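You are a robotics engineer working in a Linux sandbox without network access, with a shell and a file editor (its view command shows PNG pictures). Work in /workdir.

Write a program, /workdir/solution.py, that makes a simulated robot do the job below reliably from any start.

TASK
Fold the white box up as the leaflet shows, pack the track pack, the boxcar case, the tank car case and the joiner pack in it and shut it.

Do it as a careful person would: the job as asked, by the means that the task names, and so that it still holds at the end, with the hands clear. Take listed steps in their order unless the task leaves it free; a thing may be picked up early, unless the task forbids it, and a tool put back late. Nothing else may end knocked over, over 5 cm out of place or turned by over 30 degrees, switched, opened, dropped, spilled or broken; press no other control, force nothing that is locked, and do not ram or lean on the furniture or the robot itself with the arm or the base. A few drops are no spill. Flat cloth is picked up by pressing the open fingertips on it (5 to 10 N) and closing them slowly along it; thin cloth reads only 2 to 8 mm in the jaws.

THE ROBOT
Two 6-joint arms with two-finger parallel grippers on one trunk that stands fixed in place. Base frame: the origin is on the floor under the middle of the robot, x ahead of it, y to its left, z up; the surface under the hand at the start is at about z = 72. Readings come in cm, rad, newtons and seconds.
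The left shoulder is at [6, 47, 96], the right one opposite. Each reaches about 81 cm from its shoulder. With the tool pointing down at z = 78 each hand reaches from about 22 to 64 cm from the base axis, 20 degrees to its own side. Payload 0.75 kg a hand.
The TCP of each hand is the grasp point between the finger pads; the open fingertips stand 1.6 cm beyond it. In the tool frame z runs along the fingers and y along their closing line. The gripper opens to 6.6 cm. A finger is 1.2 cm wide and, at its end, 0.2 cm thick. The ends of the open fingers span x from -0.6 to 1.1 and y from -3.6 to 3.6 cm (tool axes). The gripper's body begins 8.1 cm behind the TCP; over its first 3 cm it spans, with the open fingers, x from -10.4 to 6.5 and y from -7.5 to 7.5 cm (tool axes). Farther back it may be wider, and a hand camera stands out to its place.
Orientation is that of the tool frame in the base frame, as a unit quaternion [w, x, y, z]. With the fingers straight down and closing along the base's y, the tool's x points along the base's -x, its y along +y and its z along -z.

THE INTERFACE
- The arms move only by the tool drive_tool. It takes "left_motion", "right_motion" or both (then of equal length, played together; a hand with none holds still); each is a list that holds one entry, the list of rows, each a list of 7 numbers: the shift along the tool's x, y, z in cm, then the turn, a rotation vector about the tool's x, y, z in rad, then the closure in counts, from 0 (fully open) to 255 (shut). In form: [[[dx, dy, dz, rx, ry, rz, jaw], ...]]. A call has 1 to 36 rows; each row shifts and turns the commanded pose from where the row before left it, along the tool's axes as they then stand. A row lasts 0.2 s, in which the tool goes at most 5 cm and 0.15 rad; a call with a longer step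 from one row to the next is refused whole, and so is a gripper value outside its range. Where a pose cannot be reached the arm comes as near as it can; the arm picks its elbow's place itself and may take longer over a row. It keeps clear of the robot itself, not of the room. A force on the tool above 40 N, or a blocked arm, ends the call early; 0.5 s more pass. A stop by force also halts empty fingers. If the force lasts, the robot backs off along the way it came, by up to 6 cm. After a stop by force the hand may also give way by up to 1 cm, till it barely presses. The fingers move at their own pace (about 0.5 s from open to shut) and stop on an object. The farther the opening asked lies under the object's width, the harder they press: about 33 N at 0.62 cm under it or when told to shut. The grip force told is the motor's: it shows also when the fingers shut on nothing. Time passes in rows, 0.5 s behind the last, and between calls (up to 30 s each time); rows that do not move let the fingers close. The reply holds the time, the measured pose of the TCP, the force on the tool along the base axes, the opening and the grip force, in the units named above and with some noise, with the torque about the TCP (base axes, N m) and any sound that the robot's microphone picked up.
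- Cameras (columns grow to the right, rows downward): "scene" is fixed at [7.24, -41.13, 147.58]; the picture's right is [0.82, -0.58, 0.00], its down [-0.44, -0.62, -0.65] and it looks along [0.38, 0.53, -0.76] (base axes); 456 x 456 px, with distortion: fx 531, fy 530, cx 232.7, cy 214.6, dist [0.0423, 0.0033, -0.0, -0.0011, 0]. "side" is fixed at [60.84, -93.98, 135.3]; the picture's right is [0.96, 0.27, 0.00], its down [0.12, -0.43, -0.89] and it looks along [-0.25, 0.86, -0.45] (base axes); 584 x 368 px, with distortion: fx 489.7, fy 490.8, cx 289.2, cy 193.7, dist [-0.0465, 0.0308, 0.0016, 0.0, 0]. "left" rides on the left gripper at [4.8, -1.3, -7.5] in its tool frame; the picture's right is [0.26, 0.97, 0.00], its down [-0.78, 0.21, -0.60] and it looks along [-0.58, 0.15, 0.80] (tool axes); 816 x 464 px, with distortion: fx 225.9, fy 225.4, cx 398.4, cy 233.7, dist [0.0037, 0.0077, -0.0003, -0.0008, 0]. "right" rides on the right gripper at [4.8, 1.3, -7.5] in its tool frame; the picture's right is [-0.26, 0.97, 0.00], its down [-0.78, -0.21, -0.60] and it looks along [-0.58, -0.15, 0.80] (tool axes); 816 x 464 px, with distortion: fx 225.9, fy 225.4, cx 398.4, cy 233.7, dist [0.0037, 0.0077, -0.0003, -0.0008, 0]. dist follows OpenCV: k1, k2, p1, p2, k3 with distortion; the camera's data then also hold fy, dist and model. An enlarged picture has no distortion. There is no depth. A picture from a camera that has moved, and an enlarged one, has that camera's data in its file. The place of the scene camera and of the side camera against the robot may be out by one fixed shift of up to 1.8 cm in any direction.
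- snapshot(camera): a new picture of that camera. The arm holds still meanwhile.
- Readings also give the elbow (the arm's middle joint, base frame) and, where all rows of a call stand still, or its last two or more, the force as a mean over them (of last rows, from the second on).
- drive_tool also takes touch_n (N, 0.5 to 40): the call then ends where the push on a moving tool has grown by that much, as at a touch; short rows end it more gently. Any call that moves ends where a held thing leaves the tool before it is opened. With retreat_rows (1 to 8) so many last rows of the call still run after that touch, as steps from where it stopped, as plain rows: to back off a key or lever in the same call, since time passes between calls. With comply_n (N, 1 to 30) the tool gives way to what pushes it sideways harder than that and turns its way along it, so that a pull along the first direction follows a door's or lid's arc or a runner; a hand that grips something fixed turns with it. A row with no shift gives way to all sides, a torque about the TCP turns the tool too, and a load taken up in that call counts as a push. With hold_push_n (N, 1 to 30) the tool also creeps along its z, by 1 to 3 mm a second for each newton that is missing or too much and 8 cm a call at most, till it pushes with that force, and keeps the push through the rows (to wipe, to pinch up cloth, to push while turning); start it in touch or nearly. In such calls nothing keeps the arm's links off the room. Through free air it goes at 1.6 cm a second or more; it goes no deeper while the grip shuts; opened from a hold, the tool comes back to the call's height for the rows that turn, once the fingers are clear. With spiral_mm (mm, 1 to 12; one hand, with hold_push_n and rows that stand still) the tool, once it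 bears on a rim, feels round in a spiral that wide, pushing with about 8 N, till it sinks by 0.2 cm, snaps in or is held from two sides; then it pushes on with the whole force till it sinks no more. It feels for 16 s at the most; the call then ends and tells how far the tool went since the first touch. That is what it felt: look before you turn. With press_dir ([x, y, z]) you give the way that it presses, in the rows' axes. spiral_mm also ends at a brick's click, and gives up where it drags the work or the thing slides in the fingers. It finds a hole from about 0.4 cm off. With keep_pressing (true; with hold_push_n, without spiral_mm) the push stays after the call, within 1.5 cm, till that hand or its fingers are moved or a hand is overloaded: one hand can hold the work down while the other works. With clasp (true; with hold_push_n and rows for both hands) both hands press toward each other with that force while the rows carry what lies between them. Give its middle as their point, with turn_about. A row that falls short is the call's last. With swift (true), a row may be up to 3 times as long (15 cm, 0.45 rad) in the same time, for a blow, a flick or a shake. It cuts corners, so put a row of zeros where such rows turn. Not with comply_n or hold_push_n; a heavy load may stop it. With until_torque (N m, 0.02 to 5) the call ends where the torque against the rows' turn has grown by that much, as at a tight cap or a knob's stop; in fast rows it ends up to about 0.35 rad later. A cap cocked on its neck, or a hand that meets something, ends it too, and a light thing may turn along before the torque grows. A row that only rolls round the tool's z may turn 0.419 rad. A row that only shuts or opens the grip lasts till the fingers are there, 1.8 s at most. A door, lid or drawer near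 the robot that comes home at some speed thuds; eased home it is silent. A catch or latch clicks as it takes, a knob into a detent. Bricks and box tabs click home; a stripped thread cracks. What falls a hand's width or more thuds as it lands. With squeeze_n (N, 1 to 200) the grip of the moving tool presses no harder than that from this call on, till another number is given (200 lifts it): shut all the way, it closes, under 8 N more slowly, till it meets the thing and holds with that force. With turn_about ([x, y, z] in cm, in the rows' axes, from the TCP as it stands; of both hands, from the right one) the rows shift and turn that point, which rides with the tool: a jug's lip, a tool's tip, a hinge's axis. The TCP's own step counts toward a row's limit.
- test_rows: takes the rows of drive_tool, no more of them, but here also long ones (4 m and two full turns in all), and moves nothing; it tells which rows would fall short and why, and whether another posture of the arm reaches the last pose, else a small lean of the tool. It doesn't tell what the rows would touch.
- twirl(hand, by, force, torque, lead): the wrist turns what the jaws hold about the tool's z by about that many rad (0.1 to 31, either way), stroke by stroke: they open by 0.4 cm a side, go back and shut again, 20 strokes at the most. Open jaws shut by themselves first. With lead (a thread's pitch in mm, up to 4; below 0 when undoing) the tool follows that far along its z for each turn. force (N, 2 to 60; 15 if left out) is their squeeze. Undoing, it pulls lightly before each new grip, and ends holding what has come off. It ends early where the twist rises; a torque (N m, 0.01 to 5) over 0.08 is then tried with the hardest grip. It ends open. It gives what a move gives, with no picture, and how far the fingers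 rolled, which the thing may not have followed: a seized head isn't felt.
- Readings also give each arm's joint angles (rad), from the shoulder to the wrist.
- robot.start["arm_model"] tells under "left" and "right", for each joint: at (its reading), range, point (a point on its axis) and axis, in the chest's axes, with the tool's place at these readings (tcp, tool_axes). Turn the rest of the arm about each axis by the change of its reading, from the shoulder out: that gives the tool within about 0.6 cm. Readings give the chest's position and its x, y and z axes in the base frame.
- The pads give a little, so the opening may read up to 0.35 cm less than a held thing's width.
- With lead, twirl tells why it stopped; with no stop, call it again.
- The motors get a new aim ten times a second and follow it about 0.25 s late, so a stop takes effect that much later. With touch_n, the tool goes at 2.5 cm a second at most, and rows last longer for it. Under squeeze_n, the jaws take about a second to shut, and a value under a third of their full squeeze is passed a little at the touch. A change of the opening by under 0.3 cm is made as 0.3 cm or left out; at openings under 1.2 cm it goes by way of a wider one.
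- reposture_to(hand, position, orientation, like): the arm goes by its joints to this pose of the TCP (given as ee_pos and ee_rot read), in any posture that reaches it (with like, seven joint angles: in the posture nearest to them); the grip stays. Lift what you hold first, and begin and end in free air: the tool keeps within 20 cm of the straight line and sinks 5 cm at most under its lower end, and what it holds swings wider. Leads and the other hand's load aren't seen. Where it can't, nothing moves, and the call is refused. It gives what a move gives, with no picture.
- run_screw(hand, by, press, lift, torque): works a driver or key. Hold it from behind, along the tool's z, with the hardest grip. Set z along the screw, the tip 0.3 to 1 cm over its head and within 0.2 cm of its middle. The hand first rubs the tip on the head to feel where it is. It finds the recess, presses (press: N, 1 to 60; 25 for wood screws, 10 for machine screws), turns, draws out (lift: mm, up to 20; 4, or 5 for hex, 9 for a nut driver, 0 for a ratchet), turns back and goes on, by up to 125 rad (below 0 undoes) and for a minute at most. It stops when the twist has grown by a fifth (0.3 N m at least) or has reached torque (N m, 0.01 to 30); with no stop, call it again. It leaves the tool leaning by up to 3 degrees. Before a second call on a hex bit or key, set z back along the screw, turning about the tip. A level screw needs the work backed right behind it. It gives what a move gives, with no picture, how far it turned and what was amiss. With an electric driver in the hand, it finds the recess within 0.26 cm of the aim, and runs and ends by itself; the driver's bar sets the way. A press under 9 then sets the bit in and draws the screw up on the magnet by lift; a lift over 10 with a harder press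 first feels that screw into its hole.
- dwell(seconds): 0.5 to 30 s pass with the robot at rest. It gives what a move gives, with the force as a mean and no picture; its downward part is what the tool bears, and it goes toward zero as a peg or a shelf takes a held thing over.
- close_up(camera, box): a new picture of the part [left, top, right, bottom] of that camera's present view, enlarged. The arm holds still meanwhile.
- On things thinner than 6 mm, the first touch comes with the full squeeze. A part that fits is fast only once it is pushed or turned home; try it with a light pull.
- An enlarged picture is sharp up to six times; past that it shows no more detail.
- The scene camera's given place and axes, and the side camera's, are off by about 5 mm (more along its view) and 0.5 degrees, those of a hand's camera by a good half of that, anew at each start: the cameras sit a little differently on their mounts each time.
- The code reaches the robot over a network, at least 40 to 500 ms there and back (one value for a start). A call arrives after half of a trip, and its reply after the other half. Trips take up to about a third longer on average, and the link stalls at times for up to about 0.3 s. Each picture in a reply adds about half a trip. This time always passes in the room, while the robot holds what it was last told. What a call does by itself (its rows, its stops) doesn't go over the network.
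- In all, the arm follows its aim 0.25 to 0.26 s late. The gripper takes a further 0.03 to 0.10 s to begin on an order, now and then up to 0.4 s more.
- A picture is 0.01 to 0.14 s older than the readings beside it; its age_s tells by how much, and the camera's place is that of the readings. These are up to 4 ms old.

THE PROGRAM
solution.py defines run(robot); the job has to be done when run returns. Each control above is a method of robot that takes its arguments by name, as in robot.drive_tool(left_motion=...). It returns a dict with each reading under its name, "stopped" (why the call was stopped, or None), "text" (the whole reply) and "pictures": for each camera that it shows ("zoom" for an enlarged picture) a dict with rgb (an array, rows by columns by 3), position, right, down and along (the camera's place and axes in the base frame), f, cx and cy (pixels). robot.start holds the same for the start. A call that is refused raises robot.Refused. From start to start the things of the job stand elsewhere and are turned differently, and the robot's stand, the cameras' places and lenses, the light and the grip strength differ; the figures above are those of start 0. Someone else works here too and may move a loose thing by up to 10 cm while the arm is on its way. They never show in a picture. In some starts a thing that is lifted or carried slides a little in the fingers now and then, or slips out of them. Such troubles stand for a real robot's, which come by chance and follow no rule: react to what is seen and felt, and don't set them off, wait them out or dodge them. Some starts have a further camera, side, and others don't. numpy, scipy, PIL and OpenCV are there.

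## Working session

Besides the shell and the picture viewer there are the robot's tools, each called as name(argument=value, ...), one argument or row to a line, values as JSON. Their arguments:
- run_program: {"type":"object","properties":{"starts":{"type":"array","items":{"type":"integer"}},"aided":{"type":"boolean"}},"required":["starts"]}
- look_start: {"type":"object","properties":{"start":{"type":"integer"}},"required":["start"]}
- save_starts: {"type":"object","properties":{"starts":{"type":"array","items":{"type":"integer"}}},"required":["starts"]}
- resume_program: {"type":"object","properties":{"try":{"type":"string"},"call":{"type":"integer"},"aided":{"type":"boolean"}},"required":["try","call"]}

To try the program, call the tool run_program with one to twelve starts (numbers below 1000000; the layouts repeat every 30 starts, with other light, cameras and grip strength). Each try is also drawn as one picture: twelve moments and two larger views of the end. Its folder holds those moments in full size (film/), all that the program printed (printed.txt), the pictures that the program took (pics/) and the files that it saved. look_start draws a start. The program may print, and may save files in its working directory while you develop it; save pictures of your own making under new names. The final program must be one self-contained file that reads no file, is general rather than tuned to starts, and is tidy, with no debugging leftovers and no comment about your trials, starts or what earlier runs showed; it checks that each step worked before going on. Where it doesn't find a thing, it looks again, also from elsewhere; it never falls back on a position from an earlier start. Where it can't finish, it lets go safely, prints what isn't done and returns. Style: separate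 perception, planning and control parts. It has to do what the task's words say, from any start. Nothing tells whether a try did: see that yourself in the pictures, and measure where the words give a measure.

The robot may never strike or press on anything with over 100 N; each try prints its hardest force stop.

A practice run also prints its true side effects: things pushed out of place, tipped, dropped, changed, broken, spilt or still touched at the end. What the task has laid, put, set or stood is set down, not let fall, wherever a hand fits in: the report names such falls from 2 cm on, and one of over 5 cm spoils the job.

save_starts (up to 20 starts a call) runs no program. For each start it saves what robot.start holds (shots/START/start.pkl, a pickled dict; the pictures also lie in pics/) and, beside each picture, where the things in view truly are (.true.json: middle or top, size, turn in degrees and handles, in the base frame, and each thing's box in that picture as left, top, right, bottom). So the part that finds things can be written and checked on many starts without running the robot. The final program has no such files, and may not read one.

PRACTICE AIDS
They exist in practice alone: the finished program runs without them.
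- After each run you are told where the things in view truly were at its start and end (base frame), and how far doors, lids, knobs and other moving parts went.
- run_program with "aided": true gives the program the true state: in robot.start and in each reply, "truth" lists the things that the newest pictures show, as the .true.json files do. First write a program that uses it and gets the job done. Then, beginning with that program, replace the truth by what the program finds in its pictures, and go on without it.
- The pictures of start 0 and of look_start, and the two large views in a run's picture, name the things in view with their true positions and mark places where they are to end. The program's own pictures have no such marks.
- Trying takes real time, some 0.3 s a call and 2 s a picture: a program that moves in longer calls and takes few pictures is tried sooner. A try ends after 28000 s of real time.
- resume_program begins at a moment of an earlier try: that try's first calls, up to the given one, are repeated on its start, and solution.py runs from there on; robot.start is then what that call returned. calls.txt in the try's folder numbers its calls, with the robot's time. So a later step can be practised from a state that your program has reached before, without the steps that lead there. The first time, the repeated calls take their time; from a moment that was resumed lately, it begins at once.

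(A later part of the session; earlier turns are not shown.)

```bash
cd /workdir; cat dev/f/b_perception.py
```

```text
# ======================================================================================================================
# Perception
# ======================================================================================================================

FINGER = np.array([(0.9, 0, 0), (-0.2, 0, 0), (0.9, 0.25, 0), (-0.2, 0.25, 0), (2.6, 0.2, -7.2), (-2.4, 0.2, -7.2),
                   (-3, 0.2, -9.5), (2.8, 3.0, -6.0), (1.8, 6, -7.2), (-2.6, 8, -9)])
PLACE = ('x', 'y', 'yaw')


class Eye:
    """A hand camera, and what it has taught about its arm.

    The values: six joint offsets, the shift (3) and lean (2) of the arm's base, the shift (3) and turn (3) of the camera.
    """

    SPREAD = np.r_[np.radians([2, 2, 2, 3, 3, 3]), [0.2] * 3, np.radians([0.3] * 2), [0.3] * 3, np.radians([0.4] * 3)]

    def __init__(self, nominal, picture, p, R):
        position, axes = self.told(picture)
        self.nominal, self.mount = nominal, (R.T @ (position - p), R.T @ axes)
        self.grey = np.full(3, 128.0)
        self.learn(0 * self.SPREAD)

    def learn(self, values):
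        self.values, self.kin = values, self.nominal.skewed(values[:6], values[6:9], values[9:11])
        self.seat = self.mount[0] + values[11:14], rotation(values[14:]) @ self.mount[1]

    @staticmethod
    def told(picture):
        axes = np.stack([picture['right'], picture['down'], picture['along']], 1)
        return picture['position'] - TABLE, Rotation.from_matrix(axes).as_matrix()

    def joints(self, picture):
        """The joint angles at which a picture was taken."""
        position, axes = self.told(picture)
        R = axes @ self.mount[1].T
        return self.nominal.inverse(position - R @ self.mount[0], R)

    def camera(self, q):
        p, R = self.kin.forward(q)
        return p + R @ self.seat[0], R @ self.seat[1]


class View:
    """One picture of a hand camera: its log brightness, its warmth of colour and where the fingers hide it."""

    def __init__(self, picture, eye, width):
        self.picture, self.eye, self.q = picture, eye, eye.joints(picture)
        self.rgb = cv2.GaussianBlur(picture['rgb'].astype(np.float32), (0, 0), 0.8)
        self.light = np.log(self.rgb.mean(2) + 5)
        self.warmth = cv2.GaussianBlur(np.log((self.rgb[..., 0] + 15) / (self.rgb[..., 2] + 15)), (0, 0), 1.0)
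        self.broad = cv2.GaussianBlur(self.light, (0, 0), 2.0)
        hidden = np.zeros(self.light.shape, np.uint8)
        for side in (1, -1):
            pixels = self.project((FINGER + [0, width / 2, 0]) * [1, side, 1], eye.seat)
            cv2.fillConvexPoly(hidden, cv2.convexHull(pixels.clip(-3000, 3000).astype(np.int32)), 1)
        self.fingers = cv2.dilate(hidden, np.ones((13, 13), np.uint8)) > 0
        self.free = ~self.fingers & (cv2.erode(self.light, np.ones((3, 3), np.uint8)) > np.log(50))
        self.free[[0, -1]] = self.free[:, [0, -1]] = False
        self.shake = np.zeros(6)

    def camera(self, shake=None):
        (position, axes), shake = self.eye.camera(self.q), self.shake if shake is None else shake
        return position + shake[:3], rotation(shake[3:]) @ axes

    def project(self, points, camera):
        d, lens = (points - camera[0]) @ camera[1], self.picture
        depth = np.maximum(d[..., 2], 0.01)
        x, y = np.clip(d[..., 0] / depth, -9, 9), np.clip(d[..., 1] / depth, -9, 9)
        k1, k2, p1, p2, k3 = lens.get('dist', np.zeros(5))
        r2 = np.minimum(x * x + y * y, 6)
        gain = 1 + r2 * (k1 + r2 * (k2 + r2 * k3))
        return np.stack([lens['cx'] + lens['f'] * (x * gain + 2 * p1 * x * y + p2 * (r2 + 2 * x * x)),
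                         lens['cy'] + lens.get('fy', lens['f']) * (y * gain + p1 * (r2 + 2 * y * y) + 2 * p2 * x * y)], -1)

    @staticmethod
    def pick(image, pixels):
        """The image's values at the nearest pixels."""
        height, width = image.shape[:2]
        return image[(pixels[..., 1] + 0.5).clip(0, height - 1).astype(int), (pixels[..., 0] + 0.5).clip(0, width - 1).astype(int)]

    @staticmethod
    def blend(image, pixels):
        """The image's values between pixels, for a two-dimensional array of them."""
        if not pixels.size:
            return np.zeros(pixels.shape[:2])
        return cv2.remap(image, pixels.astype(np.float32), None, cv2.INTER_LINEAR, borderMode=cv2.BORDER_REPLICATE)


def border_samples(spacing=0.6):
    """Points along every panel's border: the panel's number, the point and the way out of the panel."""
    samples = []
    for number, (_, _, _, outline) in enumerate(PANELS.values()):
        corners = np.c_[outline, np.zeros(len(outline))]
        sense = np.sign(np.cross(corners, np.roll(corners, -1, 0))[:, 2].sum())
        for a, b in zip(corners, np.roll(corners, -1, 0)):
            count = int(np.linalg.norm(b - a) / spacing)
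            samples += [(number, a + (b - a) * (i + 0.5) / count, sense * cross(unit(b - a), Z)) for i in range(count)]
    return [np.array(column) for column in zip(*samples)]


def panel_map():
    """The flat blank as a raster of panel numbers, 20 cells to the cm, with its origin in the middle."""
    cells = np.full((1600, 1600), 255, np.uint8)
    for number, (_, _, _, outline) in enumerate(PANELS.values()):
        cv2.fillPoly(cells, [np.round(np.array(outline) * 20 + 800).astype(np.int32)], number)
    return cells


BORDER_PANEL, BORDER_POINT, BORDER_OUT = border_samples()
PANEL_MAP = panel_map()
RIM = View.pick(PANEL_MAP, (BORDER_POINT + 0.9 * BORDER_OUT)[:, :2] * 20 + 800) == 255


def frames(box):
    return [np.array(column) for column in zip(*map(box.frame, PANELS))]


def cast(box, origin, points):
    """For each panel and each ray from `origin` through a point: how far beyond that point they meet, or inf."""
    R, t = frames(box)
    start, end = np.einsum('ki,kij->kj', origin - t, R)[:, None], (points - t[:, None]) @ R
    share = start[..., 2] / (start[..., 2] - end[..., 2] + 1e-9)
    met = View.pick(PANEL_MAP, (start + share[..., None] * (end - start))[..., :2] * 20 + 800)
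    hit = (met == np.arange(len(PANELS))[:, None]) & (share > 0)
    return np.where(hit, (share - 1) * np.linalg.norm(points - origin, axis=1), np.inf)


def border(box, local=BORDER_POINT, panel=BORDER_PANEL):
    R, t = frames(box)
    return t[panel] + np.einsum('nij,nj->ni', R[panel], local)


def family(names):
    """Which points of the border belong to these panels or to those that hang on them."""
    members = set(names)
    for name, (parent, *_) in PANELS.items():
        members |= {name} if parent in members else set()
    return np.array([name in members for name in PANELS])[BORDER_PANEL]


class Edges:
    """The points of the box's borders that should show as edges in a view.

    `sign` is 1 where the card should be lighter than what lies beyond it, -1 where darker and 0 where that is open.
    Distances across an edge count in grains: a pixel from afar, a millimetre from near.
    """

    def __init__(self, box, view, anywhere=False):
        camera, (R, t) = view.camera(), frames(box)
        face = np.sign(((camera[0] - t) * R[..., 2]).sum(1))
        normals = R[..., 2] * face[:, None]
        local = BORDER_POINT + 0.6 * HALF_CARD * face[BORDER_PANEL, None] * Z
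        points, normal = border(box, local), normals[BORDER_PANEL]
        distance = np.linalg.norm(points - camera[0], axis=1)
        facing = (normal * (camera[0] - points)).sum(1) / distance
        index = np.flatnonzero((anywhere | view.pick(view.free, view.project(points, camera))) & (facing > 0.12))
        out = np.einsum('nij,nj->ni', R[BORDER_PANEL], BORDER_OUT)
        behind = cast(box, camera[0], (points + 0.45 * out)[index])
        beyond, alone = normals[behind.argmin(0)], np.isinf(behind.min(0, initial=np.inf))
        keep = cast(box, camera[0], (points - 0.2 * out)[index]).min(0) > -0.45
        keep &= alone | ((normal[index] * beyond).sum(1) < cosd(30))
        step = (normal[index, 2] - np.where(alone, 0.1, beyond[:, 2]))[keep]
        self.view, self.index, self.sign = view, index[keep], np.sign(step) * (np.abs(step) > 0.45)
        self.local, self.out, points = local[self.index], out[self.index], points[self.index]
        self.pixels = view.project(points, camera)
        along = view.project(points + 0.05 * np.cross(self.out, normal[self.index]), camera) - self.pixels
        length = np.linalg.norm(along, axis=1) + 1e-9
        across = along[:, ::-1] * [1, -1] / length[:, None]
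        outward = ((view.project(points + 0.05 * self.out, camera) - self.pixels) * across).sum(1)
        self.across, self.weight = across * np.where(outward < 0, -1, 1)[:, None], np.minimum(3 * length, 1)
        self.grain = np.hypot(0.8, 0.07 * view.picture['f'] / distance[self.index])

    def points(self, box):
        return border(box, self.local, BORDER_PANEL[self.index])

    def match(self, reach):
        """Looks up to `reach` grains to either side of each point for the edge."""
        offsets, stride = np.arange(-reach - 2, reach + 2.1, 0.5), self.across * self.grain[:, None]
        lines = self.pixels[:, None] + offsets[:, None] * stride[:, None]
        light, free = self.view.blend(self.view.light, lines), self.view.pick(self.view.free, lines)
        drop = (light[:, :-4] - light[:, 4:]) * (free[:, :-4] & free[:, 4:])
        strength, offsets = np.where(self.sign[:, None] == 0, np.abs(drop), self.sign[:, None] * drop), offsets[2:-2]
        peaks = (strength[:, 1:-1] >= strength[:, :-2]) & (strength[:, 1:-1] > strength[:, 2:])
        merit = np.minimum(strength[:, 1:-1], 0.3) * peaks / (1 + (offsets[1:-1] / reach) ** 2)
        rows, best = np.arange(len(lines)), merit.argmax(1) + 1
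        a, b, c = (strength[rows, best + k] for k in (-1, 0, 1))
        self.merit, self.offset = merit.max(1), offsets[best] + 0.25 * (a - c) / np.minimum(a - 2 * b + c, -1e-6)
        self.found, self.targets = self.merit > 0.05, self.pixels + self.offset[:, None] * stride
        self.agreeing = self.found & (np.abs(self.offset) < 1.6)
        return self

    def errors(self, box, camera):
        off = ((self.view.project(self.points(box), camera) - self.targets) * self.across).sum(1)
        return (off / self.grain * np.sqrt(self.weight))[self.found]

    def support(self):
        return (self.weight * (np.minimum(self.merit / 0.12, 1) - 0.4)).sum()

    def convincing(self):
        return self.agreeing.sum() > 25 and self.agreeing.mean() > 0.55


def descend(errors, start, prior, spread, scale, rounds=3):
    """Robust least squares: makes the errors (pixels) small, with the values held to `prior` by their `spread`."""
    x = np.array(start, float)
    e = errors(x)
    J = np.stack([(errors(x + d) - e) * 1000 for d in np.diag(spread) / 1000], 1)
    away = begin = (x - prior) / spread
    for _ in range(2 * rounds):
        weights = 0.3 / (1 + ((e + J @ (away - begin)) / scale) ** 2)
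        away = np.linalg.solve(J.T * weights @ J + np.eye(len(x)), J.T * weights @ (J @ begin - e))
    return prior + away * spread


def flat_outline():
    return BORDER_POINT[RIM][::2], BORDER_OUT[RIM][::2]


def placed(points, places):
    """Points of the box's frame at each of many places."""
    c, s = cosd(places[:, 2:]), sind(places[:, 2:])
    return np.stack([places[:, :1] + c * points[:, 0] - s * points[:, 1], places[:, 1:2] + s * points[:, 0] + c * points[:, 1],
                     points[:, 2] + 0 * c], -1).astype(np.float32)


def contrast(view, image, inner, outer, places):
    """For each place, by how much the image is higher at the inner points than at the outer ones (1 each at most)."""
    camera, image, scores = [part.astype(np.float32) for part in view.camera()], np.where(view.free, image, np.nan), []
    for some in np.array_split(places, len(places) // 1000 + 1):
        a, b = (view.pick(image, view.project(placed(points, some), camera)) for points in (inner, outer))
        scores.append(np.nansum(np.clip(a - b, -1, 1), 1))
    return np.concatenate(scores)


def around(place, span, size):
    return place + grid(*(np.arange(-a, a + b / 2, b) for a, b in zip(span, size)))


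def align(box, view):
    """The edges that match once the view has been shifted and turned to fit the box."""
    for reach in (12, 9, 6, 4, 3, 3):
        edges = Edges(box, view).match(reach)
        view.shake = descend(lambda x: edges.errors(box, view.camera(x)), view.shake, np.zeros(6),
                             np.r_[1, 1, 1, 0.06, 0.06, 0.06], reach / 4)
    edges = Edges(box, view).match(3)
    view.shake = np.zeros(6)
    return edges


def find_blank(views):
    """The flat blank's rough place, and its edges as matched in each view."""
    axes = np.arange(22, 64, 1.5), np.arange(-10, 52, 1.5), np.arange(-60, 61, 4.0)
    places, (points, out) = grid(*axes), flat_outline()
    scores = [contrast(view, view.broad / 0.3, points - out, points + out, places) for view in views]
    cubes = [score.reshape([len(axis) for axis in axes]) for score in scores]
    best = places[sum(ndimage.maximum_filter(cube, (7, 7, 5)) + ndimage.maximum_filter(cube, 3) for cube in cubes).argmax()]
    near = (np.abs(places - best) <= [7.5, 7.5, 12]).all(1)
    return Box(*best), [align(Box(*places[near][score[near].argmax()]), view) for view, score in zip(views, scores)]


def locate(box, views, loose, span, size):
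    """The box at the place, within `span` of its last one, where its settled panels stand out best."""
    places, band, scores = around(box.place, span, size), 0.8 * size[0], 0
    for view in views:
        edges = Edges(box, view, anywhere=True)
        use = (edges.sign != 0) & ~family(loose)[edges.index]
        points, out = box.local(edges.points(box))[use][::2], (edges.out @ box.R * edges.sign[:, None])[use][::2]
        scores = scores + contrast(view, view.broad / 0.3, points - band * out, points + band * out, places)
    return box.moved(places[np.argmax(scores - 0.01 * np.linalg.norm(places - box.place, axis=1))])


def refine(box, views, names, reaches):
    """Fits the box's place and the named creases to the edges near where they are expected."""
    keys = [*PLACE, *names]
    spread = np.r_[0.5, 0.5, 2, [6] * len(names), np.tile([0.0015] * 3, len(views))]
    x = prior = np.r_[[box[key] for key in keys], np.zeros(3 * len(views))]

    def errors(x):
        shape, shakes = box.but(dict(zip(keys, x))), x[len(keys):].reshape(-1, 3)
        return np.concatenate([m.errors(shape, m.view.camera(np.r_[0, 0, 0, shake])) for m, shake in zip(matches, shakes)])

    for reach in reaches:
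        matches = [Edges(box, view).match(reach) for view in views]
        x = descend(errors, x, prior, spread, reach / 4)
        box = box.but(dict(zip(keys, x)))
    return box


def support(box, views, reach):
    return sum(Edges(box, view).match(reach).support() for view in views)


def scan(box, views, ranges):
    """The box with these creases at the angles, within their ranges, that the views bear out best."""
    size, reach = (3.0, 2.5) if len(ranges) == 1 else (6.0, 7)
    tries = grid(*(np.arange(low, high + 1, size) for low, high in ranges.values()))
    scores, shapes = np.array([support(box.but(dict(zip(ranges, angles))), views, reach) for angles in tries]), []
    for _ in range(3):
        best = tries[scores.argmax()]
        scores[np.abs(tries - best).max(1) < 1.5 * size] = -np.inf
        shapes.append(refine(box.but(dict(zip(ranges, best))), views, ranges, (reach + 1, 3)))
    return max(shapes, key=lambda shape: support(shape, views, 2))


def track(box, views, groups, wide=False):
    """Finds the box again. Each of the groups is a dict of creases that may have moved, with their ranges."""
    loose = [name for ranges in groups for name in ranges]
    if wide:
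        box = locate(box, views, loose, (13.5, 13.5, 45), (1.5, 1.5, 5))
    box = refine(locate(box, views, loose, (2.4, 2.4, 8), (0.6, 0.6, 2)), views, (), (5, 3))
    for ranges in groups:
        box = scan(box, views, ranges)
    return refine(box, views, loose, (3, 2))


def agreement(box, views, names=None):
    """The share of the expected edges that the views show: of the named panels, or else of all those that must be clear.

    It is taken over the edges that run along u and along v apart, and the lesser one counts.
    """
    matches = [Edges(box, view).match(2) for view in views]
    index, weight, sign, agreeing = (np.concatenate([getattr(m, key) for m in matches])
                                     for key in ('index', 'weight', 'sign', 'agreeing'))
    if names:
        weight = weight * np.isin(BORDER_PANEL[index], [list(PANELS).index(name) for name in names])
        return weight @ agreeing / (weight.sum() + 2)
    lengthwise = np.abs(np.concatenate([m.out for m in matches]) @ box.R[:, 0]) > 0.7
    return min((part @ agreeing + 4) / (part.sum() + 4) for part in weight * (sign > 0) * [lengthwise, ~lengthwise])


def calibrate(box, matches, eyes, scales):
    """Fits the flat blank's place and both eyes' values to the matched edges."""
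    def adopt(x):
        for eye, values in zip(eyes, np.split(x[3:], len(eyes))):
            eye.learn(values)
        return Box(*x[:3])

    def errors(x):
        blank = adopt(x)
        return np.concatenate([edges.errors(blank, edges.view.camera()) for edges in matches])

    x = np.r_[box.place, np.ravel([eye.values for eye in eyes])]
    for scale in scales:
        x = descend(errors, x, np.r_[box.place, 0 * x[3:]], np.r_[10, 10, 20, np.tile(Eye.SPREAD, len(eyes))], scale)
    return adopt(x)


def balance(eye, box, views):
    """Learns the table's colour in this eye, from around the flat blank."""
    points, out = flat_outline()
    ring, colours = placed(points + 2 * out, box.place[None])[0], []
    for view in views:
        if view.eye is eye:
            pixels = view.project(ring, view.camera())
            colours.append(view.pick(view.rgb, pixels)[view.pick(view.free, pixels)])
    eye.grey = np.median(np.concatenate(colours), 0)


def top_view(view, image, cells):
    """The image at these points of the room, nan where they are hidden or seen too flatly."""
    camera = view.camera()
    pixels = view.project(cells, camera)
    seen = view.pick(view.free, pixels) & (np.linalg.norm(cells - camera[0], axis=-1) < 3 * camera[0][2])
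    return np.where(seen, view.pick(image, pixels), np.nan)


def consensus(maps):
    """The mean of what several views tell, and near zero where few of them do."""
    return np.nansum(maps, 0) / (np.isfinite(maps).sum(0) + 1)


class Slab:
    """A coloured block that lies flat: its length, width and height, and the hue and strength of its colour."""

    def __init__(self, size, hue, leeway, strength):
        self.size, self.hue, self.leeway, self.strength = np.array(size), hue, leeway, strength

    def tint(self, view):
        red, green, blue = np.moveaxis(np.minimum(view.rgb / view.eye.grey, 245 / view.eye.grey.max()), 2, 0)
        colour = (red - (green + blue) / 2 + 0.866j * (green - blue)) * np.exp(-1j * np.radians(self.hue))
        gate = np.clip(3 - 3 * np.abs(np.angle(colour, deg=True)) / self.leeway, 0, 1)
        return (np.clip(1.5 * np.abs(colour) / self.strength - 0.5, 0, 1) * gate).astype(np.float32)

    def rim(self, base, grown=0.0):
        """Points round the top's border, moved outward by `grown`."""
        a, b = self.size[:2] / 2
        along, across = (np.linspace(-1, 1, int(4 * n) if n < 6 else 24) * (n - 0.3) for n in (a, b))
        top = [base + self.size[2]]
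        return np.r_[grid(along, [-b - grown, b + grown], top), grid([-a - grown, a + grown], across, top)]

    def find(self, views, base, near=None):
        """The block's place when it rests at height `base`, and how clearly it shows there (0 to 1)."""
        tints = [self.tint(view) for view in views]
        if near is None:
            xs, ys = np.arange(12, 80, 0.5), np.arange(-50, 60, 0.5)
            cells = grid(xs, ys, [base + self.size[2]]).reshape(len(xs), len(ys), 3)
            mass = consensus([top_view(view, tint, cells) for view, tint in zip(views, tints)])
            near = cells.reshape(-1, 3)[ndimage.gaussian_filter(mass, self.size[0] / 2).argmax()] * [1, 1, 0]
        place, coarse = np.asarray(near, float), self.size[0] / 25 + 0.2
        for span, size, band in (((6 * coarse, 6 * coarse, 90), (coarse, coarse, 7.5), coarse),
                                 ((coarse, coarse, 6), (0.1, 0.1, 1), 0.2)):
            places, inner, outer = around(place, span, size), self.rim(base, -band), self.rim(base, band)
            scores = [contrast(view, tint, inner, outer, places) for view, tint in zip(views, tints)]
            total = np.sum(scores, 0)
            place = places[total > total.max() - 0.01 * abs(total.max()) - 1e-6][0 if band > 0.2 else slice(None)]
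        return place.mean(0), np.max(scores, 0)[total.argmax()] / len(inner)


PACKS = {'joiner pack': Slab((5.2, 3.6, 2.0), 220, 45, 0.25), 'tank car case': Slab((7.8, 3.8, 2.1), 130, 65, 0.15),
         'boxcar case': Slab((7.8, 3.8, 2.1), 2, 21, 0.35), 'track pack': Slab((11.5, 3.2, 1.8), 54, 17, 0.55)}
BOARD = Slab((28.0, 15.0, 0.6), 30, 13, 0.4)


def find_leaflet(views, box):
    """The middle and the yaw of the leaflet's foot, which lies beyond the blank."""
    foot = grid([0], np.linspace(-21, 21, 29), [0])
    place, span, size = np.array([box['x'] + 28, 20, 0]), (18, 34, 24), (1, 2, 3)
    for band in (1.2, 0.8):
        places = around(place, span, size)
        scores = sum(contrast(view, view.broad / 0.25, foot + band * (0.3 * X + Z), foot - band * X, places) for view in views)
        place, span, size = places[scores.argmax()], size, (0.25, 0.5, 0.5)
    return place


def find_table(views, box):
    """The x of the table's near edge and the y of the wall at its left end."""
    xs, ys = np.arange(8, 60, 0.25), np.arange(-20, 100, 0.5)
    cells = grid(xs, ys, [0]).reshape(len(xs), len(ys), 3)
    card = ndimage.binary_dilation(View.pick(PANEL_MAP, box.local(cells)[..., :2] * 20 + 800) < 255, iterations=6)
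    light, warmth = (np.where(card, np.nan, [top_view(view, getattr(view, name), cells) for view in views])
                     for name in ('light', 'warmth'))
    step = np.abs(light[:, 3:] - light[:, :-3]) + 2 * np.abs(warmth[:, 3:] - warmth[:, :-3])
    across = consensus(np.minimum(step, 0.1))[:, ys < 60].mean(1)
    across -= ndimage.median_filter(across, 17)
    edge = xs[np.argmax(across * (xs[:-3] < box['x']))] + 0.4
    groove = np.minimum(light[..., 8:], light[..., :-8]) - light[..., 4:-4]
    along = consensus(np.clip(groove, -0.1, 0.1))[xs > edge].mean(0)
    return edge, ys[4:-4][np.argmax(along * (ys[4:-4] > box['y'] + 25))]
```

```bash
cd /workdir; cat dev/f/c_planning.py
```

```text
# ======================================================================================================================
# Planning
# ======================================================================================================================

JAW = np.array([(0.9, 0.2, 0), (-0.2, 0.2, 0), (1.7, 1.2, -3.5), (-1.4, 1.2, -3.5), (2.5, 2.3, -7), (-2.5, 2.3, -7)])
BODY = np.r_[grid([-2.4, 2.4], [-7.2, 7.2], [-10.5]), grid([-10.4, 6.5], [-2, 2], [-9.7]), [(-12, 0, -14), (6.5, 0, -13)],
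             grid([-3.3, 3.3], [-3.3, 3.3], [-15, -22])]
PLACES = grid(np.arange(28, 57, 1.5), np.arange(-8, 42, 2.0), np.arange(-40, 46, 5.0))
EASY = 2.5


def hand_points(w):
    jaw = JAW + [0, w / 2, 0]
    return np.r_[jaw, jaw * [1, -1, 1], BODY]


def leaning(box, lean, side=0.0):
    """Closing along v, with the fingers pointing toward +v by `lean` and toward +u by `side`."""
    return box.R @ turn(Y, -side) @ turn(X, lean) @ DOWN


def lifted(goal, height):
    return {**goal, 'p': goal['p'] + height * Z}


def backed(goal, distance):
    return {**goal, 'p': goal['p'] - distance * goal['R'][:, 2]}


class Way:
    """One way for the hands to do a step. `poses` lists, arm by arm, the poses that decide whether it can be done."""

    cost = 0.0

    def __init__(self, **choices):
        vars(self).update(choices)

    @classmethod
    def all(cls, **choices):
        return [cls(**dict(zip(choices, values))) for values in itertools.product(*choices.values())]


class Drag(Way):
    """The open fingertips press on the flat blank to drag it."""

    def pose(self, box, z=0.1):
        return dict(p=box.at(0, 5, z), R=box.R @ turn(Z, self.spin) @ DOWN, w=OPEN)

    def poses(self, box):
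        return [(self.arm, [self.pose(box, 6), self.pose(box)])]


class Pinch(Way):
    """The jaws hold a standing side wall (`side` is 1 for the right one); `roll` lifts that side of the box."""

    @property
    def cost(self):
        return abs(self.lean) / 60 + 0.2 * (self.arm.name == 'right')

    def pose(self, box, z=3.3, roll=0.0):
        raised = turn(box.R[:, 1], -self.side * roll)
        return dict(p=box.at(-9.1 * self.side, self.v) + raised @ box.R @ [18.2 * self.side, 0, z],
                    R=raised @ box.R @ turn(X, self.lean) @ tool(self.flip * X))

    def poses(self, box):
        return [(self.arm, [dict(self.pose(box, z), w=3.0) for z in (7.5, 3.3)])]


class Straddle(Way):
    """One fingertip holds the card down inside a crease that lies on the table; the other one bends the flap up."""

    @property
    def cost(self):
        return abs(self.along) / 20 + 0.8 * (self.arm.name == 'right')

    def aim(self, box):
        _, pivot, out, outline = PANELS[self.name]
        self.length = ((np.array(outline) - pivot) @ out).max()
        self.out = box.R @ [*out, 0]
        self.axis = cross(self.out, Z)
        self.crease = box.at(*pivot) + self.along * self.axis
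        return self

    def tool(self, roll):
        return turn(self.axis, roll) @ tool(self.flip * self.out)

    def pose(self, inside, roll, span, z=0.0):
        """The inner fingertip stands `inside` the crease, the outer one `span` from it along the ray at `roll`."""
        ray = turn(self.axis, roll) @ self.out
        return dict(p=self.crease - inside * self.out + z * Z + ray * span / 2, R=self.tool(roll))

    def poses(self, box):
        self.aim(box)
        keys = (0.7, -3, OPEN, 7), (0.7, -3, OPEN, 0), (1.2, 23, 6, 0), (1.2, 46, 5.8, 0), (3.3, 46, 1, 0)
        return [(self.arm, [dict(self.pose(*key), w=key[2]) for key in keys])]


class Pin(Way):
    """The shut fingertips hold the flat front flap down, away from the ears on `side`."""

    @property
    def cost(self):
        return self.tilt / 100

    def pose(self, box):
        R = box.R @ turn(Z, self.toward) @ turn(Y, -self.tilt) @ DOWN
        return dict(p=box.at(-6 * self.side, -17.5, 0.2), R=R, w=0.0)

    def poses(self, box):
        return [(self.arm, [lifted(self.pose(box), 6), self.pose(box)])]


class Twist(Way):
    """The jaws hold an ear from above and swing it round its crease."""

    @property
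    def name(self):
        return f"{'right' if self.side > 0 else 'left'} {'back' if self.end > 0 else 'front'} ear"

    def pose(self, box, angle, z=3.3):
        way = box.R @ [-self.side * sind(angle), self.end * cosd(angle), 0]
        return dict(p=box.at(9.1 * self.side, 8.22 * self.end, z) + 4.3 * way, R=tool(self.flip * cross(Z, way)))

    def poses(self, box):
        return [(self.arm, [dict(self.pose(box, *key), w=2.5) for key in ((-30, 7.5), (-30,), (30,), (95,), (160,))])]


class Curl(Way):
    """The left hand holds the box by its right wall; the right one curls the front flap over and squeezes it home.

    Each key: the share of the way from the box's first place to its second, u and v (from the crease) and z of the
    inner fingertip, the tool's lean and side tilt, and the opening.
    """

    UNDER = (0, 5.5, -12.5, 2.0, 45, 0, 0), (0, 5.5, -9.9, 2.0, 45, 0, 0)
    RISE = (0, 5, -9, 3, 45, 0, 0), (0.15, 4, -7.5, 4.3, 45, 0, 0), (0.4, 3, -5.5, 6.2, 45, 0, 1.5), (0.7, 1.5, -3, 7.8, 45, 0, 3)
    OVER = ((1, 0, -0.3, 8.6, 45, 0, 4.6), (1, 0, 1.4, 8.3, 45, 0, 4.6), (1, 0, 2.8, 7.3, 45, 0, 4.6),
            (1, 0, 3.5, 5.4, 40, 0.23, 4.7), (1, 0, 3.3, 3.8, 25, 0.55, 3.75), (1, 0, 2.9, 2.4, 10, 0.9, 3.05),
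            (1, 0, 2.4, 1.8, 0, 1, 2.5))
    TILT = 16

    @property
    def cost(self):
        return abs(self.tilt - 22) / 15 + self.pinch.cost

    def pose(self, box, key):
        _, u, v, z, lean, side, w = key
        R = leaning(box, lean, side * self.tilt)
        return dict(p=box.at(u, v - 8.45, z) - R[:, 1] * w / 2, R=R, w=w)

    def jaws(self, box, w, z):
        return self.pose(box, (1, 0, w - 0.08, z, 0, 1, w))

    def poses(self, box):
        if self.first:
            held = [dict(self.pinch.pose(box, 7.5), w=3.0)] + [dict(self.pinch.pose(box, roll=r), w=0.0) for r in (0, self.TILT)]
            return [(self.pinch.arm, held), (self.arm, [self.pose(box, key) for key in self.UNDER])]
        keys = [self.pose(box, key) for key in self.OVER[::2]] + [self.jaws(box, 2.5, 0.9)]
        return [(self.pinch.arm, [dict(self.pinch.pose(box, z), w=3.0) for z in (3.3, 7.5)]), (self.arm, keys)]


class Lid(Way):
    """A way in which the left hand's shut fingertips push the lid from behind."""

    @staticmethod
    def push(box, wall, lid, clear=0.0):
        lean = np.interp(wall + lid, [30, 90, 180], [-62, -50, -25])
        return dict(p=box.but({'back wall': wall, 'lid': lid}).on('lid', 0, 27, -0.2 - clear), R=leaning(box, lean), w=0.0)

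    def behind(self, box):
        """Where these fingertips come down, beyond the lid's end."""
        return dict(self.push(box, 0, 0), p=box.at(0, 37, 4.5))


class Scoop(Lid):
    """The right hand pitches the box by its front wall, so that the left one gets under the lid."""

    PITCH = 16

    @property
    def cost(self):
        return abs(self.tilt - 25) / 15

    def clamp(self, box, pitch=0.0, z=2.8):
        pitched = turn(box.R[:, 0], pitch)
        return dict(p=box.at(0, -8.5) + pitched @ box.R @ [0, 0.3, z], R=pitched @ leaning(box, 0, self.tilt))

    def poses(self, box):
        pushes = [self.behind(box)] + [self.push(box, *key) for key in ((20, 0), (55, 0), (90, 0), (90, 25))]
        clamps = [dict(self.clamp(box, *key), w=2.5) for key in ((0, 7.5), (0, 2.8), (self.PITCH, 2.8))]
        return [(self.left, pushes), (self.right, clamps)]


class Shut(Lid):
    """The left hand lowers the lid and straddles its hinge; the right one bends the tuck flap in and presses.

    `gape` is the lid's angle above the level.
    """

    @property
    def cost(self):
        return self.tilt / 25

    def stop(self, box, v=-8.7, z=3.6):
        return dict(p=box.at(0, v, z), R=leaning(box, 50), w=0.0)

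    @staticmethod
    def hinge(box, gape=20):
        shape = box.but({'back wall': 87, 'lid': 93 - gape})
        front, rear = shape.on('lid', 0, 19, -HALF_CARD), shape.on('back wall', 0, 12.05, -HALF_CARD)
        _, v, z = (front - rear) @ box.R
        return dict(p=(front + rear) / 2, R=leaning(box, -np.degrees(np.arctan2(z, -v))), w=np.hypot(v, z))

    def astride(self, box, lean, w):
        """With the front fingertip where `hinge` has it."""
        goal, R = self.hinge(box), leaning(box, lean)
        return dict(p=goal['p'] - goal['R'][:, 1] * goal['w'] / 2 + R[:, 1] * w / 2, R=R, w=w)

    def vee(self, box, gape, tuck, wall=86.3):
        shape = box.but({'back wall': wall, 'lid': 180 - wall - gape, 'lid flap': tuck})
        top, front = shape.on('lid', 0, 27, -HALF_CARD), shape.on('lid flap', 0, 32.8, -HALF_CARD)
        _, v, z = (top - front) @ box.R
        R = box.R @ turn(X, np.degrees(np.arctan2(z, v))) @ turn(Y, -self.tilt) @ DOWN
        return dict(p=(top + front) / 2, R=R, w=np.hypot(v, z))

    def press(self, box, lean, w, sink=0.0):
        """With the upper fingertip where the last `vee` has it."""
        goal, R = self.vee(box, 11.5, 106), box.R @ turn(X, lean) @ turn(Y, -self.tilt) @ DOWN
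        return dict(p=goal['p'] + goal['R'][:, 1] * goal['w'] / 2 - R[:, 1] * w / 2 - sink * Z, R=R, w=w)

    def poses(self, box):
        pushes = [self.push(box, *key) for key in ((30, 0, 2), (90, 0), (90, 40), (90, 74))]
        pushes += [self.astride(box, -8, 0.0), self.astride(box, -8, OPEN), self.hinge(box)]
        tucks = [self.stop(box, -10.5, 4.5), self.stop(box), self.vee(box, 20, 50), self.vee(box, 11.5, 106)]
        return [(self.left, pushes), (self.right, tucks + [self.press(box, 15, 6.5, 2.3)])]


class Stow(Way):
    """A pack is taken with the fingers leaning along its length, and set down at its spot (u, v, turn) in the box."""

    SPOTS = {'joiner pack': (2.3, 4.0, 0), 'tank car case': (4.7, -2.5, 90), 'boxcar case': (-0.2, -2.5, 90),
             'track pack': (-5.0, 0.0, 90)}
    DEPTH, CARRY = 0.75, 11.5

    @property
    def spot(self):
        return np.array(self.SPOTS[self.name]) * [1, self.mirror, 1]

    @property
    def width(self):
        return PACKS[self.name].size[1 if self.spot[2] else 0]

    @property
    def cost(self):
        swept = abs(self.spot[1] - np.sign(self.lean) * (4.5 * sind(abs(self.lean)) + 2) / cosd(self.lean))
        return abs(self.lean) / 100 + abs(self.roll) / 12 + 9 * (swept > 7.6)

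    def take(self, place, base):
        R = turn(Z, place[2] - self.spot[2] + self.half) @ turn(Y, self.roll) @ turn(X, self.lean) @ tool(self.flip * X)
        height = base + max(self.DEPTH, 0.3 + abs(sind(self.roll)) * (self.width + 2) / 2)
        return dict(p=np.r_[place[:2], height], R=R, w=min(OPEN, self.width + 2.2))

    def put(self, box):
        return dict(p=box.at(*self.spot[:2], self.take(np.zeros(3), 2 * HALF_CARD)['p'][2]),
                    R=box.R @ turn(X, self.lean) @ tool(self.flip * X))

    def poses(self, box):
        return [(self.arm, [dict(lifted(self.put(box), z), w=self.width + 0.8) for z in (self.CARRY, 0)])]


class Room:
    """What stands around the work: the table's edge, the wall, the leaflet, the board, the packs and the robot's deck."""

    def __init__(self, edge, wall, leaflet):
        self.edge, self.wall, self.leaflet, self.slabs = edge, wall, Box(*leaflet), {}

    def gaps(self, points, ignore=()):
        """Roughly how far each point is from the nearest of these things."""
        x, y, z = np.moveaxis(points, -1, 0)
        a, b, _ = np.moveaxis(self.leaflet.local(points), -1, 0)
        deck = np.maximum(x - 18, z - 11.7)
        gaps = [np.where((z < 5.8) & (x > 9), np.maximum(deck, 1), deck), self.wall - y,
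                np.maximum(np.maximum(0.45 * z - 0.9 * a, np.abs(b) - 21), z - 26.5)]
        for name, (place, base) in self.slabs.items():
            if name not in ignore:
                length, width, height = PACKS.get(name, BOARD).size
                a, b, _ = np.moveaxis(np.abs(Box(*place).local(points)), -1, 0)
                gaps.append(np.maximum(np.maximum(a - length / 2, b - width / 2), 2 * (z - base - height)))
        return np.min(gaps, 0)

    def ease(self, arm, p, R, w, ignore=()):
        """How much room an arm has in each of a stack of poses: cm, or tenths of a rad at its joints. And the joints."""
        q = arm.kin.inverse(p, R)
        ease = np.minimum(10 * arm.kin.margin(q), EASY)
        fine = ease > -0.5
        points = p[fine][:, None] + hand_points(w) @ np.swapaxes(R[fine], 1, 2)
        footing = np.where(points[..., 2] < 0.5, points[..., 0] - self.edge, EASY)
        ease[fine] = np.minimum(ease[fine], np.minimum(self.gaps(points, ignore), footing).min(1, initial=EASY))
        return ease, q

    def rate(self, way, box, places):
        """How well a way would do with the box at each of these places."""
        ratings, spins = np.full(len(places), EASY), Rotation.from_euler('z', places[:, 2:], degrees=True).as_matrix()
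        for arm, goals in way.poses(box.moved((0, 0, 0))):
            last = np.full((len(places), 6), np.nan)
            for goal in goals:
                live = np.flatnonzero(ratings > -0.5)
                p = spins[live] @ goal['p'] + places[live] * [1, 1, 0]
                ease, q = self.ease(arm, p, spins[live] @ goal['R'], goal['w'])
                ratings[live] = np.minimum(ratings[live], np.where((np.abs(q - last[live]) > 2.3).any(1), -1, ease))
                last[live] = q
        return np.where(ratings > 0, ratings * (1 - way.cost / EASY), ratings - way.cost) - 9 * (way.cost >= EASY)

    def rate_take(self, way):
        """How well a way of stowing can take its pack from where it lies."""
        goal = way.take(*self.slabs[way.name])
        ease, _ = self.ease(way.arm, goal['p'] + np.outer([0, way.CARRY], Z), np.array([goal['R']] * 2), goal['w'], (way.name, 'board'))
        return ease.min() * (1 - way.cost / EASY) if ease.min() > 0 and way.cost < EASY else -1

    def best(self, ways, box, places):
        return np.max([self.rate(way, box, places) for way in ways], 0)

    def choose(self, ways, box):
        ratings = [self.rate(way, box, box.place[None])[0] for way in ways]
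        if max(ratings) < 0:
            raise Trouble('no hand can reach the work')
        return ways[np.argmax(ratings)]

    def space(self, box, places):
        """How much room the box itself has at each place."""
        points = border(box.moved((0, 0, 0)))[::3]
        return np.minimum(self.gaps(placed(points, places)).min(1), places[:, 0] - self.edge - 4)

    def site(self, box, needs, movers, near=None):
        """Where to have the box, so that each need can be met by one of its ways. A mover has to get it there."""
        near = box.place if near is None else near
        places = np.r_[[box.place], PLACES]
        if isinstance(movers[0], Drag):
            places = np.r_[[box.place], grid(np.unique(PLACES[:, 0]), np.unique(PLACES[:, 1]), [box['yaw']])]
        ratings = np.full(len(places), EASY)
        for ways in needs:
            ratings = np.minimum(ratings, self.best(ways, box, places))
            keep = (ratings > 0) | (np.arange(len(places)) == 0)
            places, ratings = places[keep], ratings[keep]
        starts = [self.rate(way, box, places[:1])[0] for way in movers]
        reach = np.max([np.minimum(start, self.rate(way, box, places)) for way, start in zip(movers, starts) if start > 0]
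                       or [0 * ratings - 1], 0)
        here = min(ratings[0], self.space(box, places[:1])[0] + 1)
        ratings = np.min([ratings, 2 * reach, self.space(box, places), self.space(box, (places + box.place) / 2) + 1], 0)
        ratings[0] = here
        merit = np.minimum(ratings, 2) - np.linalg.norm((places - near) * [1, 1, 0.3], axis=1) / 40
        merit[0] += 0.4
        if ratings.max() <= 0:
            raise Trouble('there is no room for the next step')
        return places[np.argmax(np.where(ratings > 0, merit, -np.inf))]


def overhead(hands, box, gap):
    """Whether each of a stack of hands (as points) keeps `gap` above whatever of the box is near it."""
    tall = border(box)[::3]
    tall = tall[tall[:, 2] > hands[..., 2].min() - gap]
    near = np.linalg.norm(hands[..., None, :2] - tall[:, :2], axis=-1) < 7
    return ~(near & (hands[..., None, 2] < tall[:, 2] + gap)).any((1, 2))


def route(room, box, arm, goal):
    """Goals that lead the hand up, across by its joints and down to the goal, clear of the box and of the room."""
    w = goal.get('w', arm.w)

    def above(p, R, height, inward):
        for extra in (0, 2, 4, 7):
            point = np.r_[p[:2], max(p[2], height)] + (inward + extra) * unit((arm.kin.shoulder - p) * [1, 1, 0])
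            q = arm.kin.inverse(point, R)
            if arm.kin.margin(q) > 0:
                return dict(q=q, w=w)
        raise Trouble(f'the {arm.name} hand finds no way up from {np.round(p)}')

    def clearance(stops):
        path = [a['q'] + (b['q'] - a['q']) * t for a, b in zip(stops, stops[1:]) for t in np.linspace(0, 1, 9)]
        hands = np.array([p + hand_points(max(w, arm.w)) @ R.T for p, R in map(arm.kin.forward, path)])
        return min(room.gaps(hands).min(), hands[..., 2].min() - 3, 1) - 2 * (not overhead(hands, box, 1.5).all())

    ends, options = ((arm.p, arm.R), (goal['p'], goal['R'])), []
    for height, inward in ((7, 0), (10, 0), (15, 0), (12, 8), (22, 0), (22, 8), (29, 8)):
        stops = [above(*end, height, 0) for end in ends]
        stops[1:1] = [above(*end, height, inward) for end in ends if inward]
        options.append((clearance(stops), stops))
        if options[-1][0] >= 1:
            break
    first, *rest = max(options, key=lambda option: option[0])[1]
    return [dict(p=arm.kin.forward(first['q'])[0], F=0 * Z), *rest, goal]


class Lookouts:
    """Poses from which an arm can look at the table."""

    def __init__(self, arm, room):
        p = grid(np.arange(24, 63, 6.0), np.arange(-34, 61, 6.0), (9.5, 15, 23))
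        bearings = Rotation.from_euler('z', np.arctan2(*(p - arm.kin.shoulder).T[1::-1])[:, None]).as_matrix()
        stances = [turn(Z, swing) @ turn(Y, -tilt) @ DOWN @ turn(Z, spin) for spin in range(-150, 151, 50)
                   for tilt, swing in ((0, 0), (25, 0), (25, 55), (25, -55), (45, 0), (45, 35), (45, -35))]
        p, R = np.tile(p, (len(stances), 1)), np.concatenate([bearings @ stance for stance in stances])
        ease, q = room.ease(arm, p, R, OPEN)
        hands = p[:, None] + hand_points(OPEN) @ np.swapaxes(R, 1, 2)
        fine = (ease > 2) & (hands[..., 2].min(1) > 7.5) & (np.abs(q[:, 3]) < 1.3)
        self.arm, self.p, self.R, self.q, self.hands = arm, p[fine], R[fine], q[fine], hands[fine]

    def sights(self, points, sample):
        """From each pose: the lines of sight to these points, and which of them a view like `sample` would show."""
        position, axes = self.arm.eye.seat
        lines = (points - (self.p + self.R @ position)[:, None]).astype(np.float32)
        pixels = sample.project(lines @ (self.R @ axes).astype(np.float32), (np.float32(0), np.eye(3, dtype=np.float32)))
        inner = np.pad(~sample.fingers[12:-12, 12:-12], 12)
        return lines, sample.pick(inner, pixels)

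    def seconds(self, q):
        change = np.abs(self.q - q)
        return np.maximum(3 * change[:, :3].sum(1), change[:, 3:].sum(1))

    def pick(self, merit, box, taken):
        """The best pose that keeps off the box and off the other hand."""
        for k in np.argsort(-merit)[:600]:
            if overhead(self.hands[k:k + 1], box, 2.5)[0] and np.linalg.norm(self.hands[k][:, None] - taken, axis=2).min() > 12:
                return k
        raise Trouble(f'the {self.arm.name} hand has nowhere to look from')

    def goals(self, picks):
        return [dict(p=self.p[k], R=self.R[k], w=OPEN) for k in picks]

    def varied(self, box, sample, count):
        """Views of the flat blank in postures as unlike as can be."""
        _, seen = self.sights(placed(flat_outline()[0][::3], box.place[None])[0], sample)
        fine = np.flatnonzero(seen.sum(1) >= min(24, np.percentile(seen.sum(1), 90)))
        q = self.q[fine] * [2, 2, 2, 1, 1, 0.6]
        picks = [np.linalg.norm(q - q.mean(0), axis=1).argmin()]
        while len(picks) < count:
            picks.append(np.linalg.norm(q[:, None] - q[picks], axis=2).min(1).argmax())
        rest, order = list(fine[picks]), []
        while rest:
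            order.append(rest.pop(self.seconds(self.q[order[-1]] if order else self.arm.q)[rest].argmin()))
        return self.goals(order)

    def telling(self, box, names, sample, taken, count, distance=0):
        """Views that together tell most about the box's place and the named creases, for the way that they take."""
        folded = np.array([abs(box[name]) > 30 for name in PANELS])[BORDER_PANEL]
        use = np.flatnonzero(RIM | folded)[::5]
        points, (R, _) = border(box)[use], frames(box)
        normals, tangents = R[BORDER_PANEL[use], :, 2], np.einsum('nij,nj->ni', R[BORDER_PANEL[use]], np.cross(BORDER_OUT[use], Z))
        nudges = {'x': 0.1, 'y': 0.1, 'yaw': 0.5, **dict.fromkeys(names, 1.5)}
        motions = np.array([border(box.but({key: box[key] + size}))[use] - points for key, size in nudges.items()], np.float32)
        lines, seen = self.sights(points, sample)
        ranges, planes = np.linalg.norm(lines, axis=2), np.cross(lines, tangents.astype(np.float32))
        seen &= (np.abs((lines * normals).sum(2)) > 0.25 * ranges) & (ranges > distance)
        gains = seen / np.hypot(ranges / 300, 0.08) / (np.linalg.norm(planes, axis=2) + 0.3 * ranges)
        J = np.einsum('cni,kni->ckn', planes * gains[..., None], motions)
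        facts, known, picks = J @ np.swapaxes(J, 1, 2), np.eye(len(nudges)), []
        for _ in range(count):
            merit = np.linalg.slogdet(known + facts)[1] - 0.5 * self.seconds(self.q[picks[-1]] if picks else self.arm.q)
            for k in picks:
                merit[np.linalg.norm(self.p - self.p[k], axis=1) < 10] = -np.inf
            picks.append(self.pick(merit, box, taken))
            known = known + facts[picks[-1]]
        return self.goals(picks)

    def over(self, points, box, sample, taken, count):
        """Steep views of as many of these points as can be had, from places apart."""
        lines, seen = self.sights(points, sample)
        ranges, picks = np.linalg.norm(lines, axis=2), []
        worth = seen * (-lines[..., 2] / ranges) * np.minimum(1, 28 / ranges)
        need = np.ones(len(points))
        for _ in range(count):
            merit = worth @ need / len(points) - 0.015 * self.seconds(self.q[picks[-1]] if picks else self.arm.q)
            for k in picks:
                merit[np.linalg.norm(self.p - self.p[k], axis=1) < 10] = -np.inf
            picks.append(self.pick(merit, box, taken))
            need = need * (1 - 0.6 * worth[picks[-1]])
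        return self.goals(picks)


class Repertoire:
    """All the ways to choose from, step by step."""

    def __init__(self, left, right):
        self.left, self.right, self.arms = left, right, (left, right)

    def movers(self, box):
        sides = [side for side, name in ((1, 'right side'), (-1, 'left side')) if box[name] > 70]
        if not sides:
            return Drag.all(arm=self.arms, spin=(0, 90, 180, 270))
        return Pinch.all(arm=self.arms, side=sides, v=(-4, 4), lean=(0, -25, 25), flip=(1, -1))

    def straddles(self, name):
        span = 5 if name == 'lid flap' else 3
        return Straddle.all(arm=self.arms, name=[name], along=(0, -span, span), flip=(1, -1))

    def twists(self, side, end):
        return Twist.all(arm=[self.left], side=[side], end=[end], flip=(1, -1))

    def pins(self, side):
        return Pin.all(arm=[self.right], side=[side], toward=(45, 70), tilt=(20, 35, 48))

    def curls(self, first, pinches=None):
        pinches = pinches or Pinch.all(arm=[self.left], side=[1], v=[3], lean=[0], flip=(1, -1))
        return Curl.all(arm=[self.right], first=[first], pinch=pinches, tilt=(22,) if first else (22, 30))

    def scoops(self):
        return Scoop.all(left=[self.left], right=[self.right], tilt=(25, 35))

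    def shuts(self):
        return Shut.all(left=[self.left], right=[self.right], tilt=(0, 12, 24))

    def stows(self, name, mirror):
        return Stow.all(arm=self.arms, name=[name], mirror=[mirror], lean=(0, 15, -15, 30, -30), flip=(1, -1),
                        half=(0, 180), roll=(0, 8, -8, 16, -16))
```

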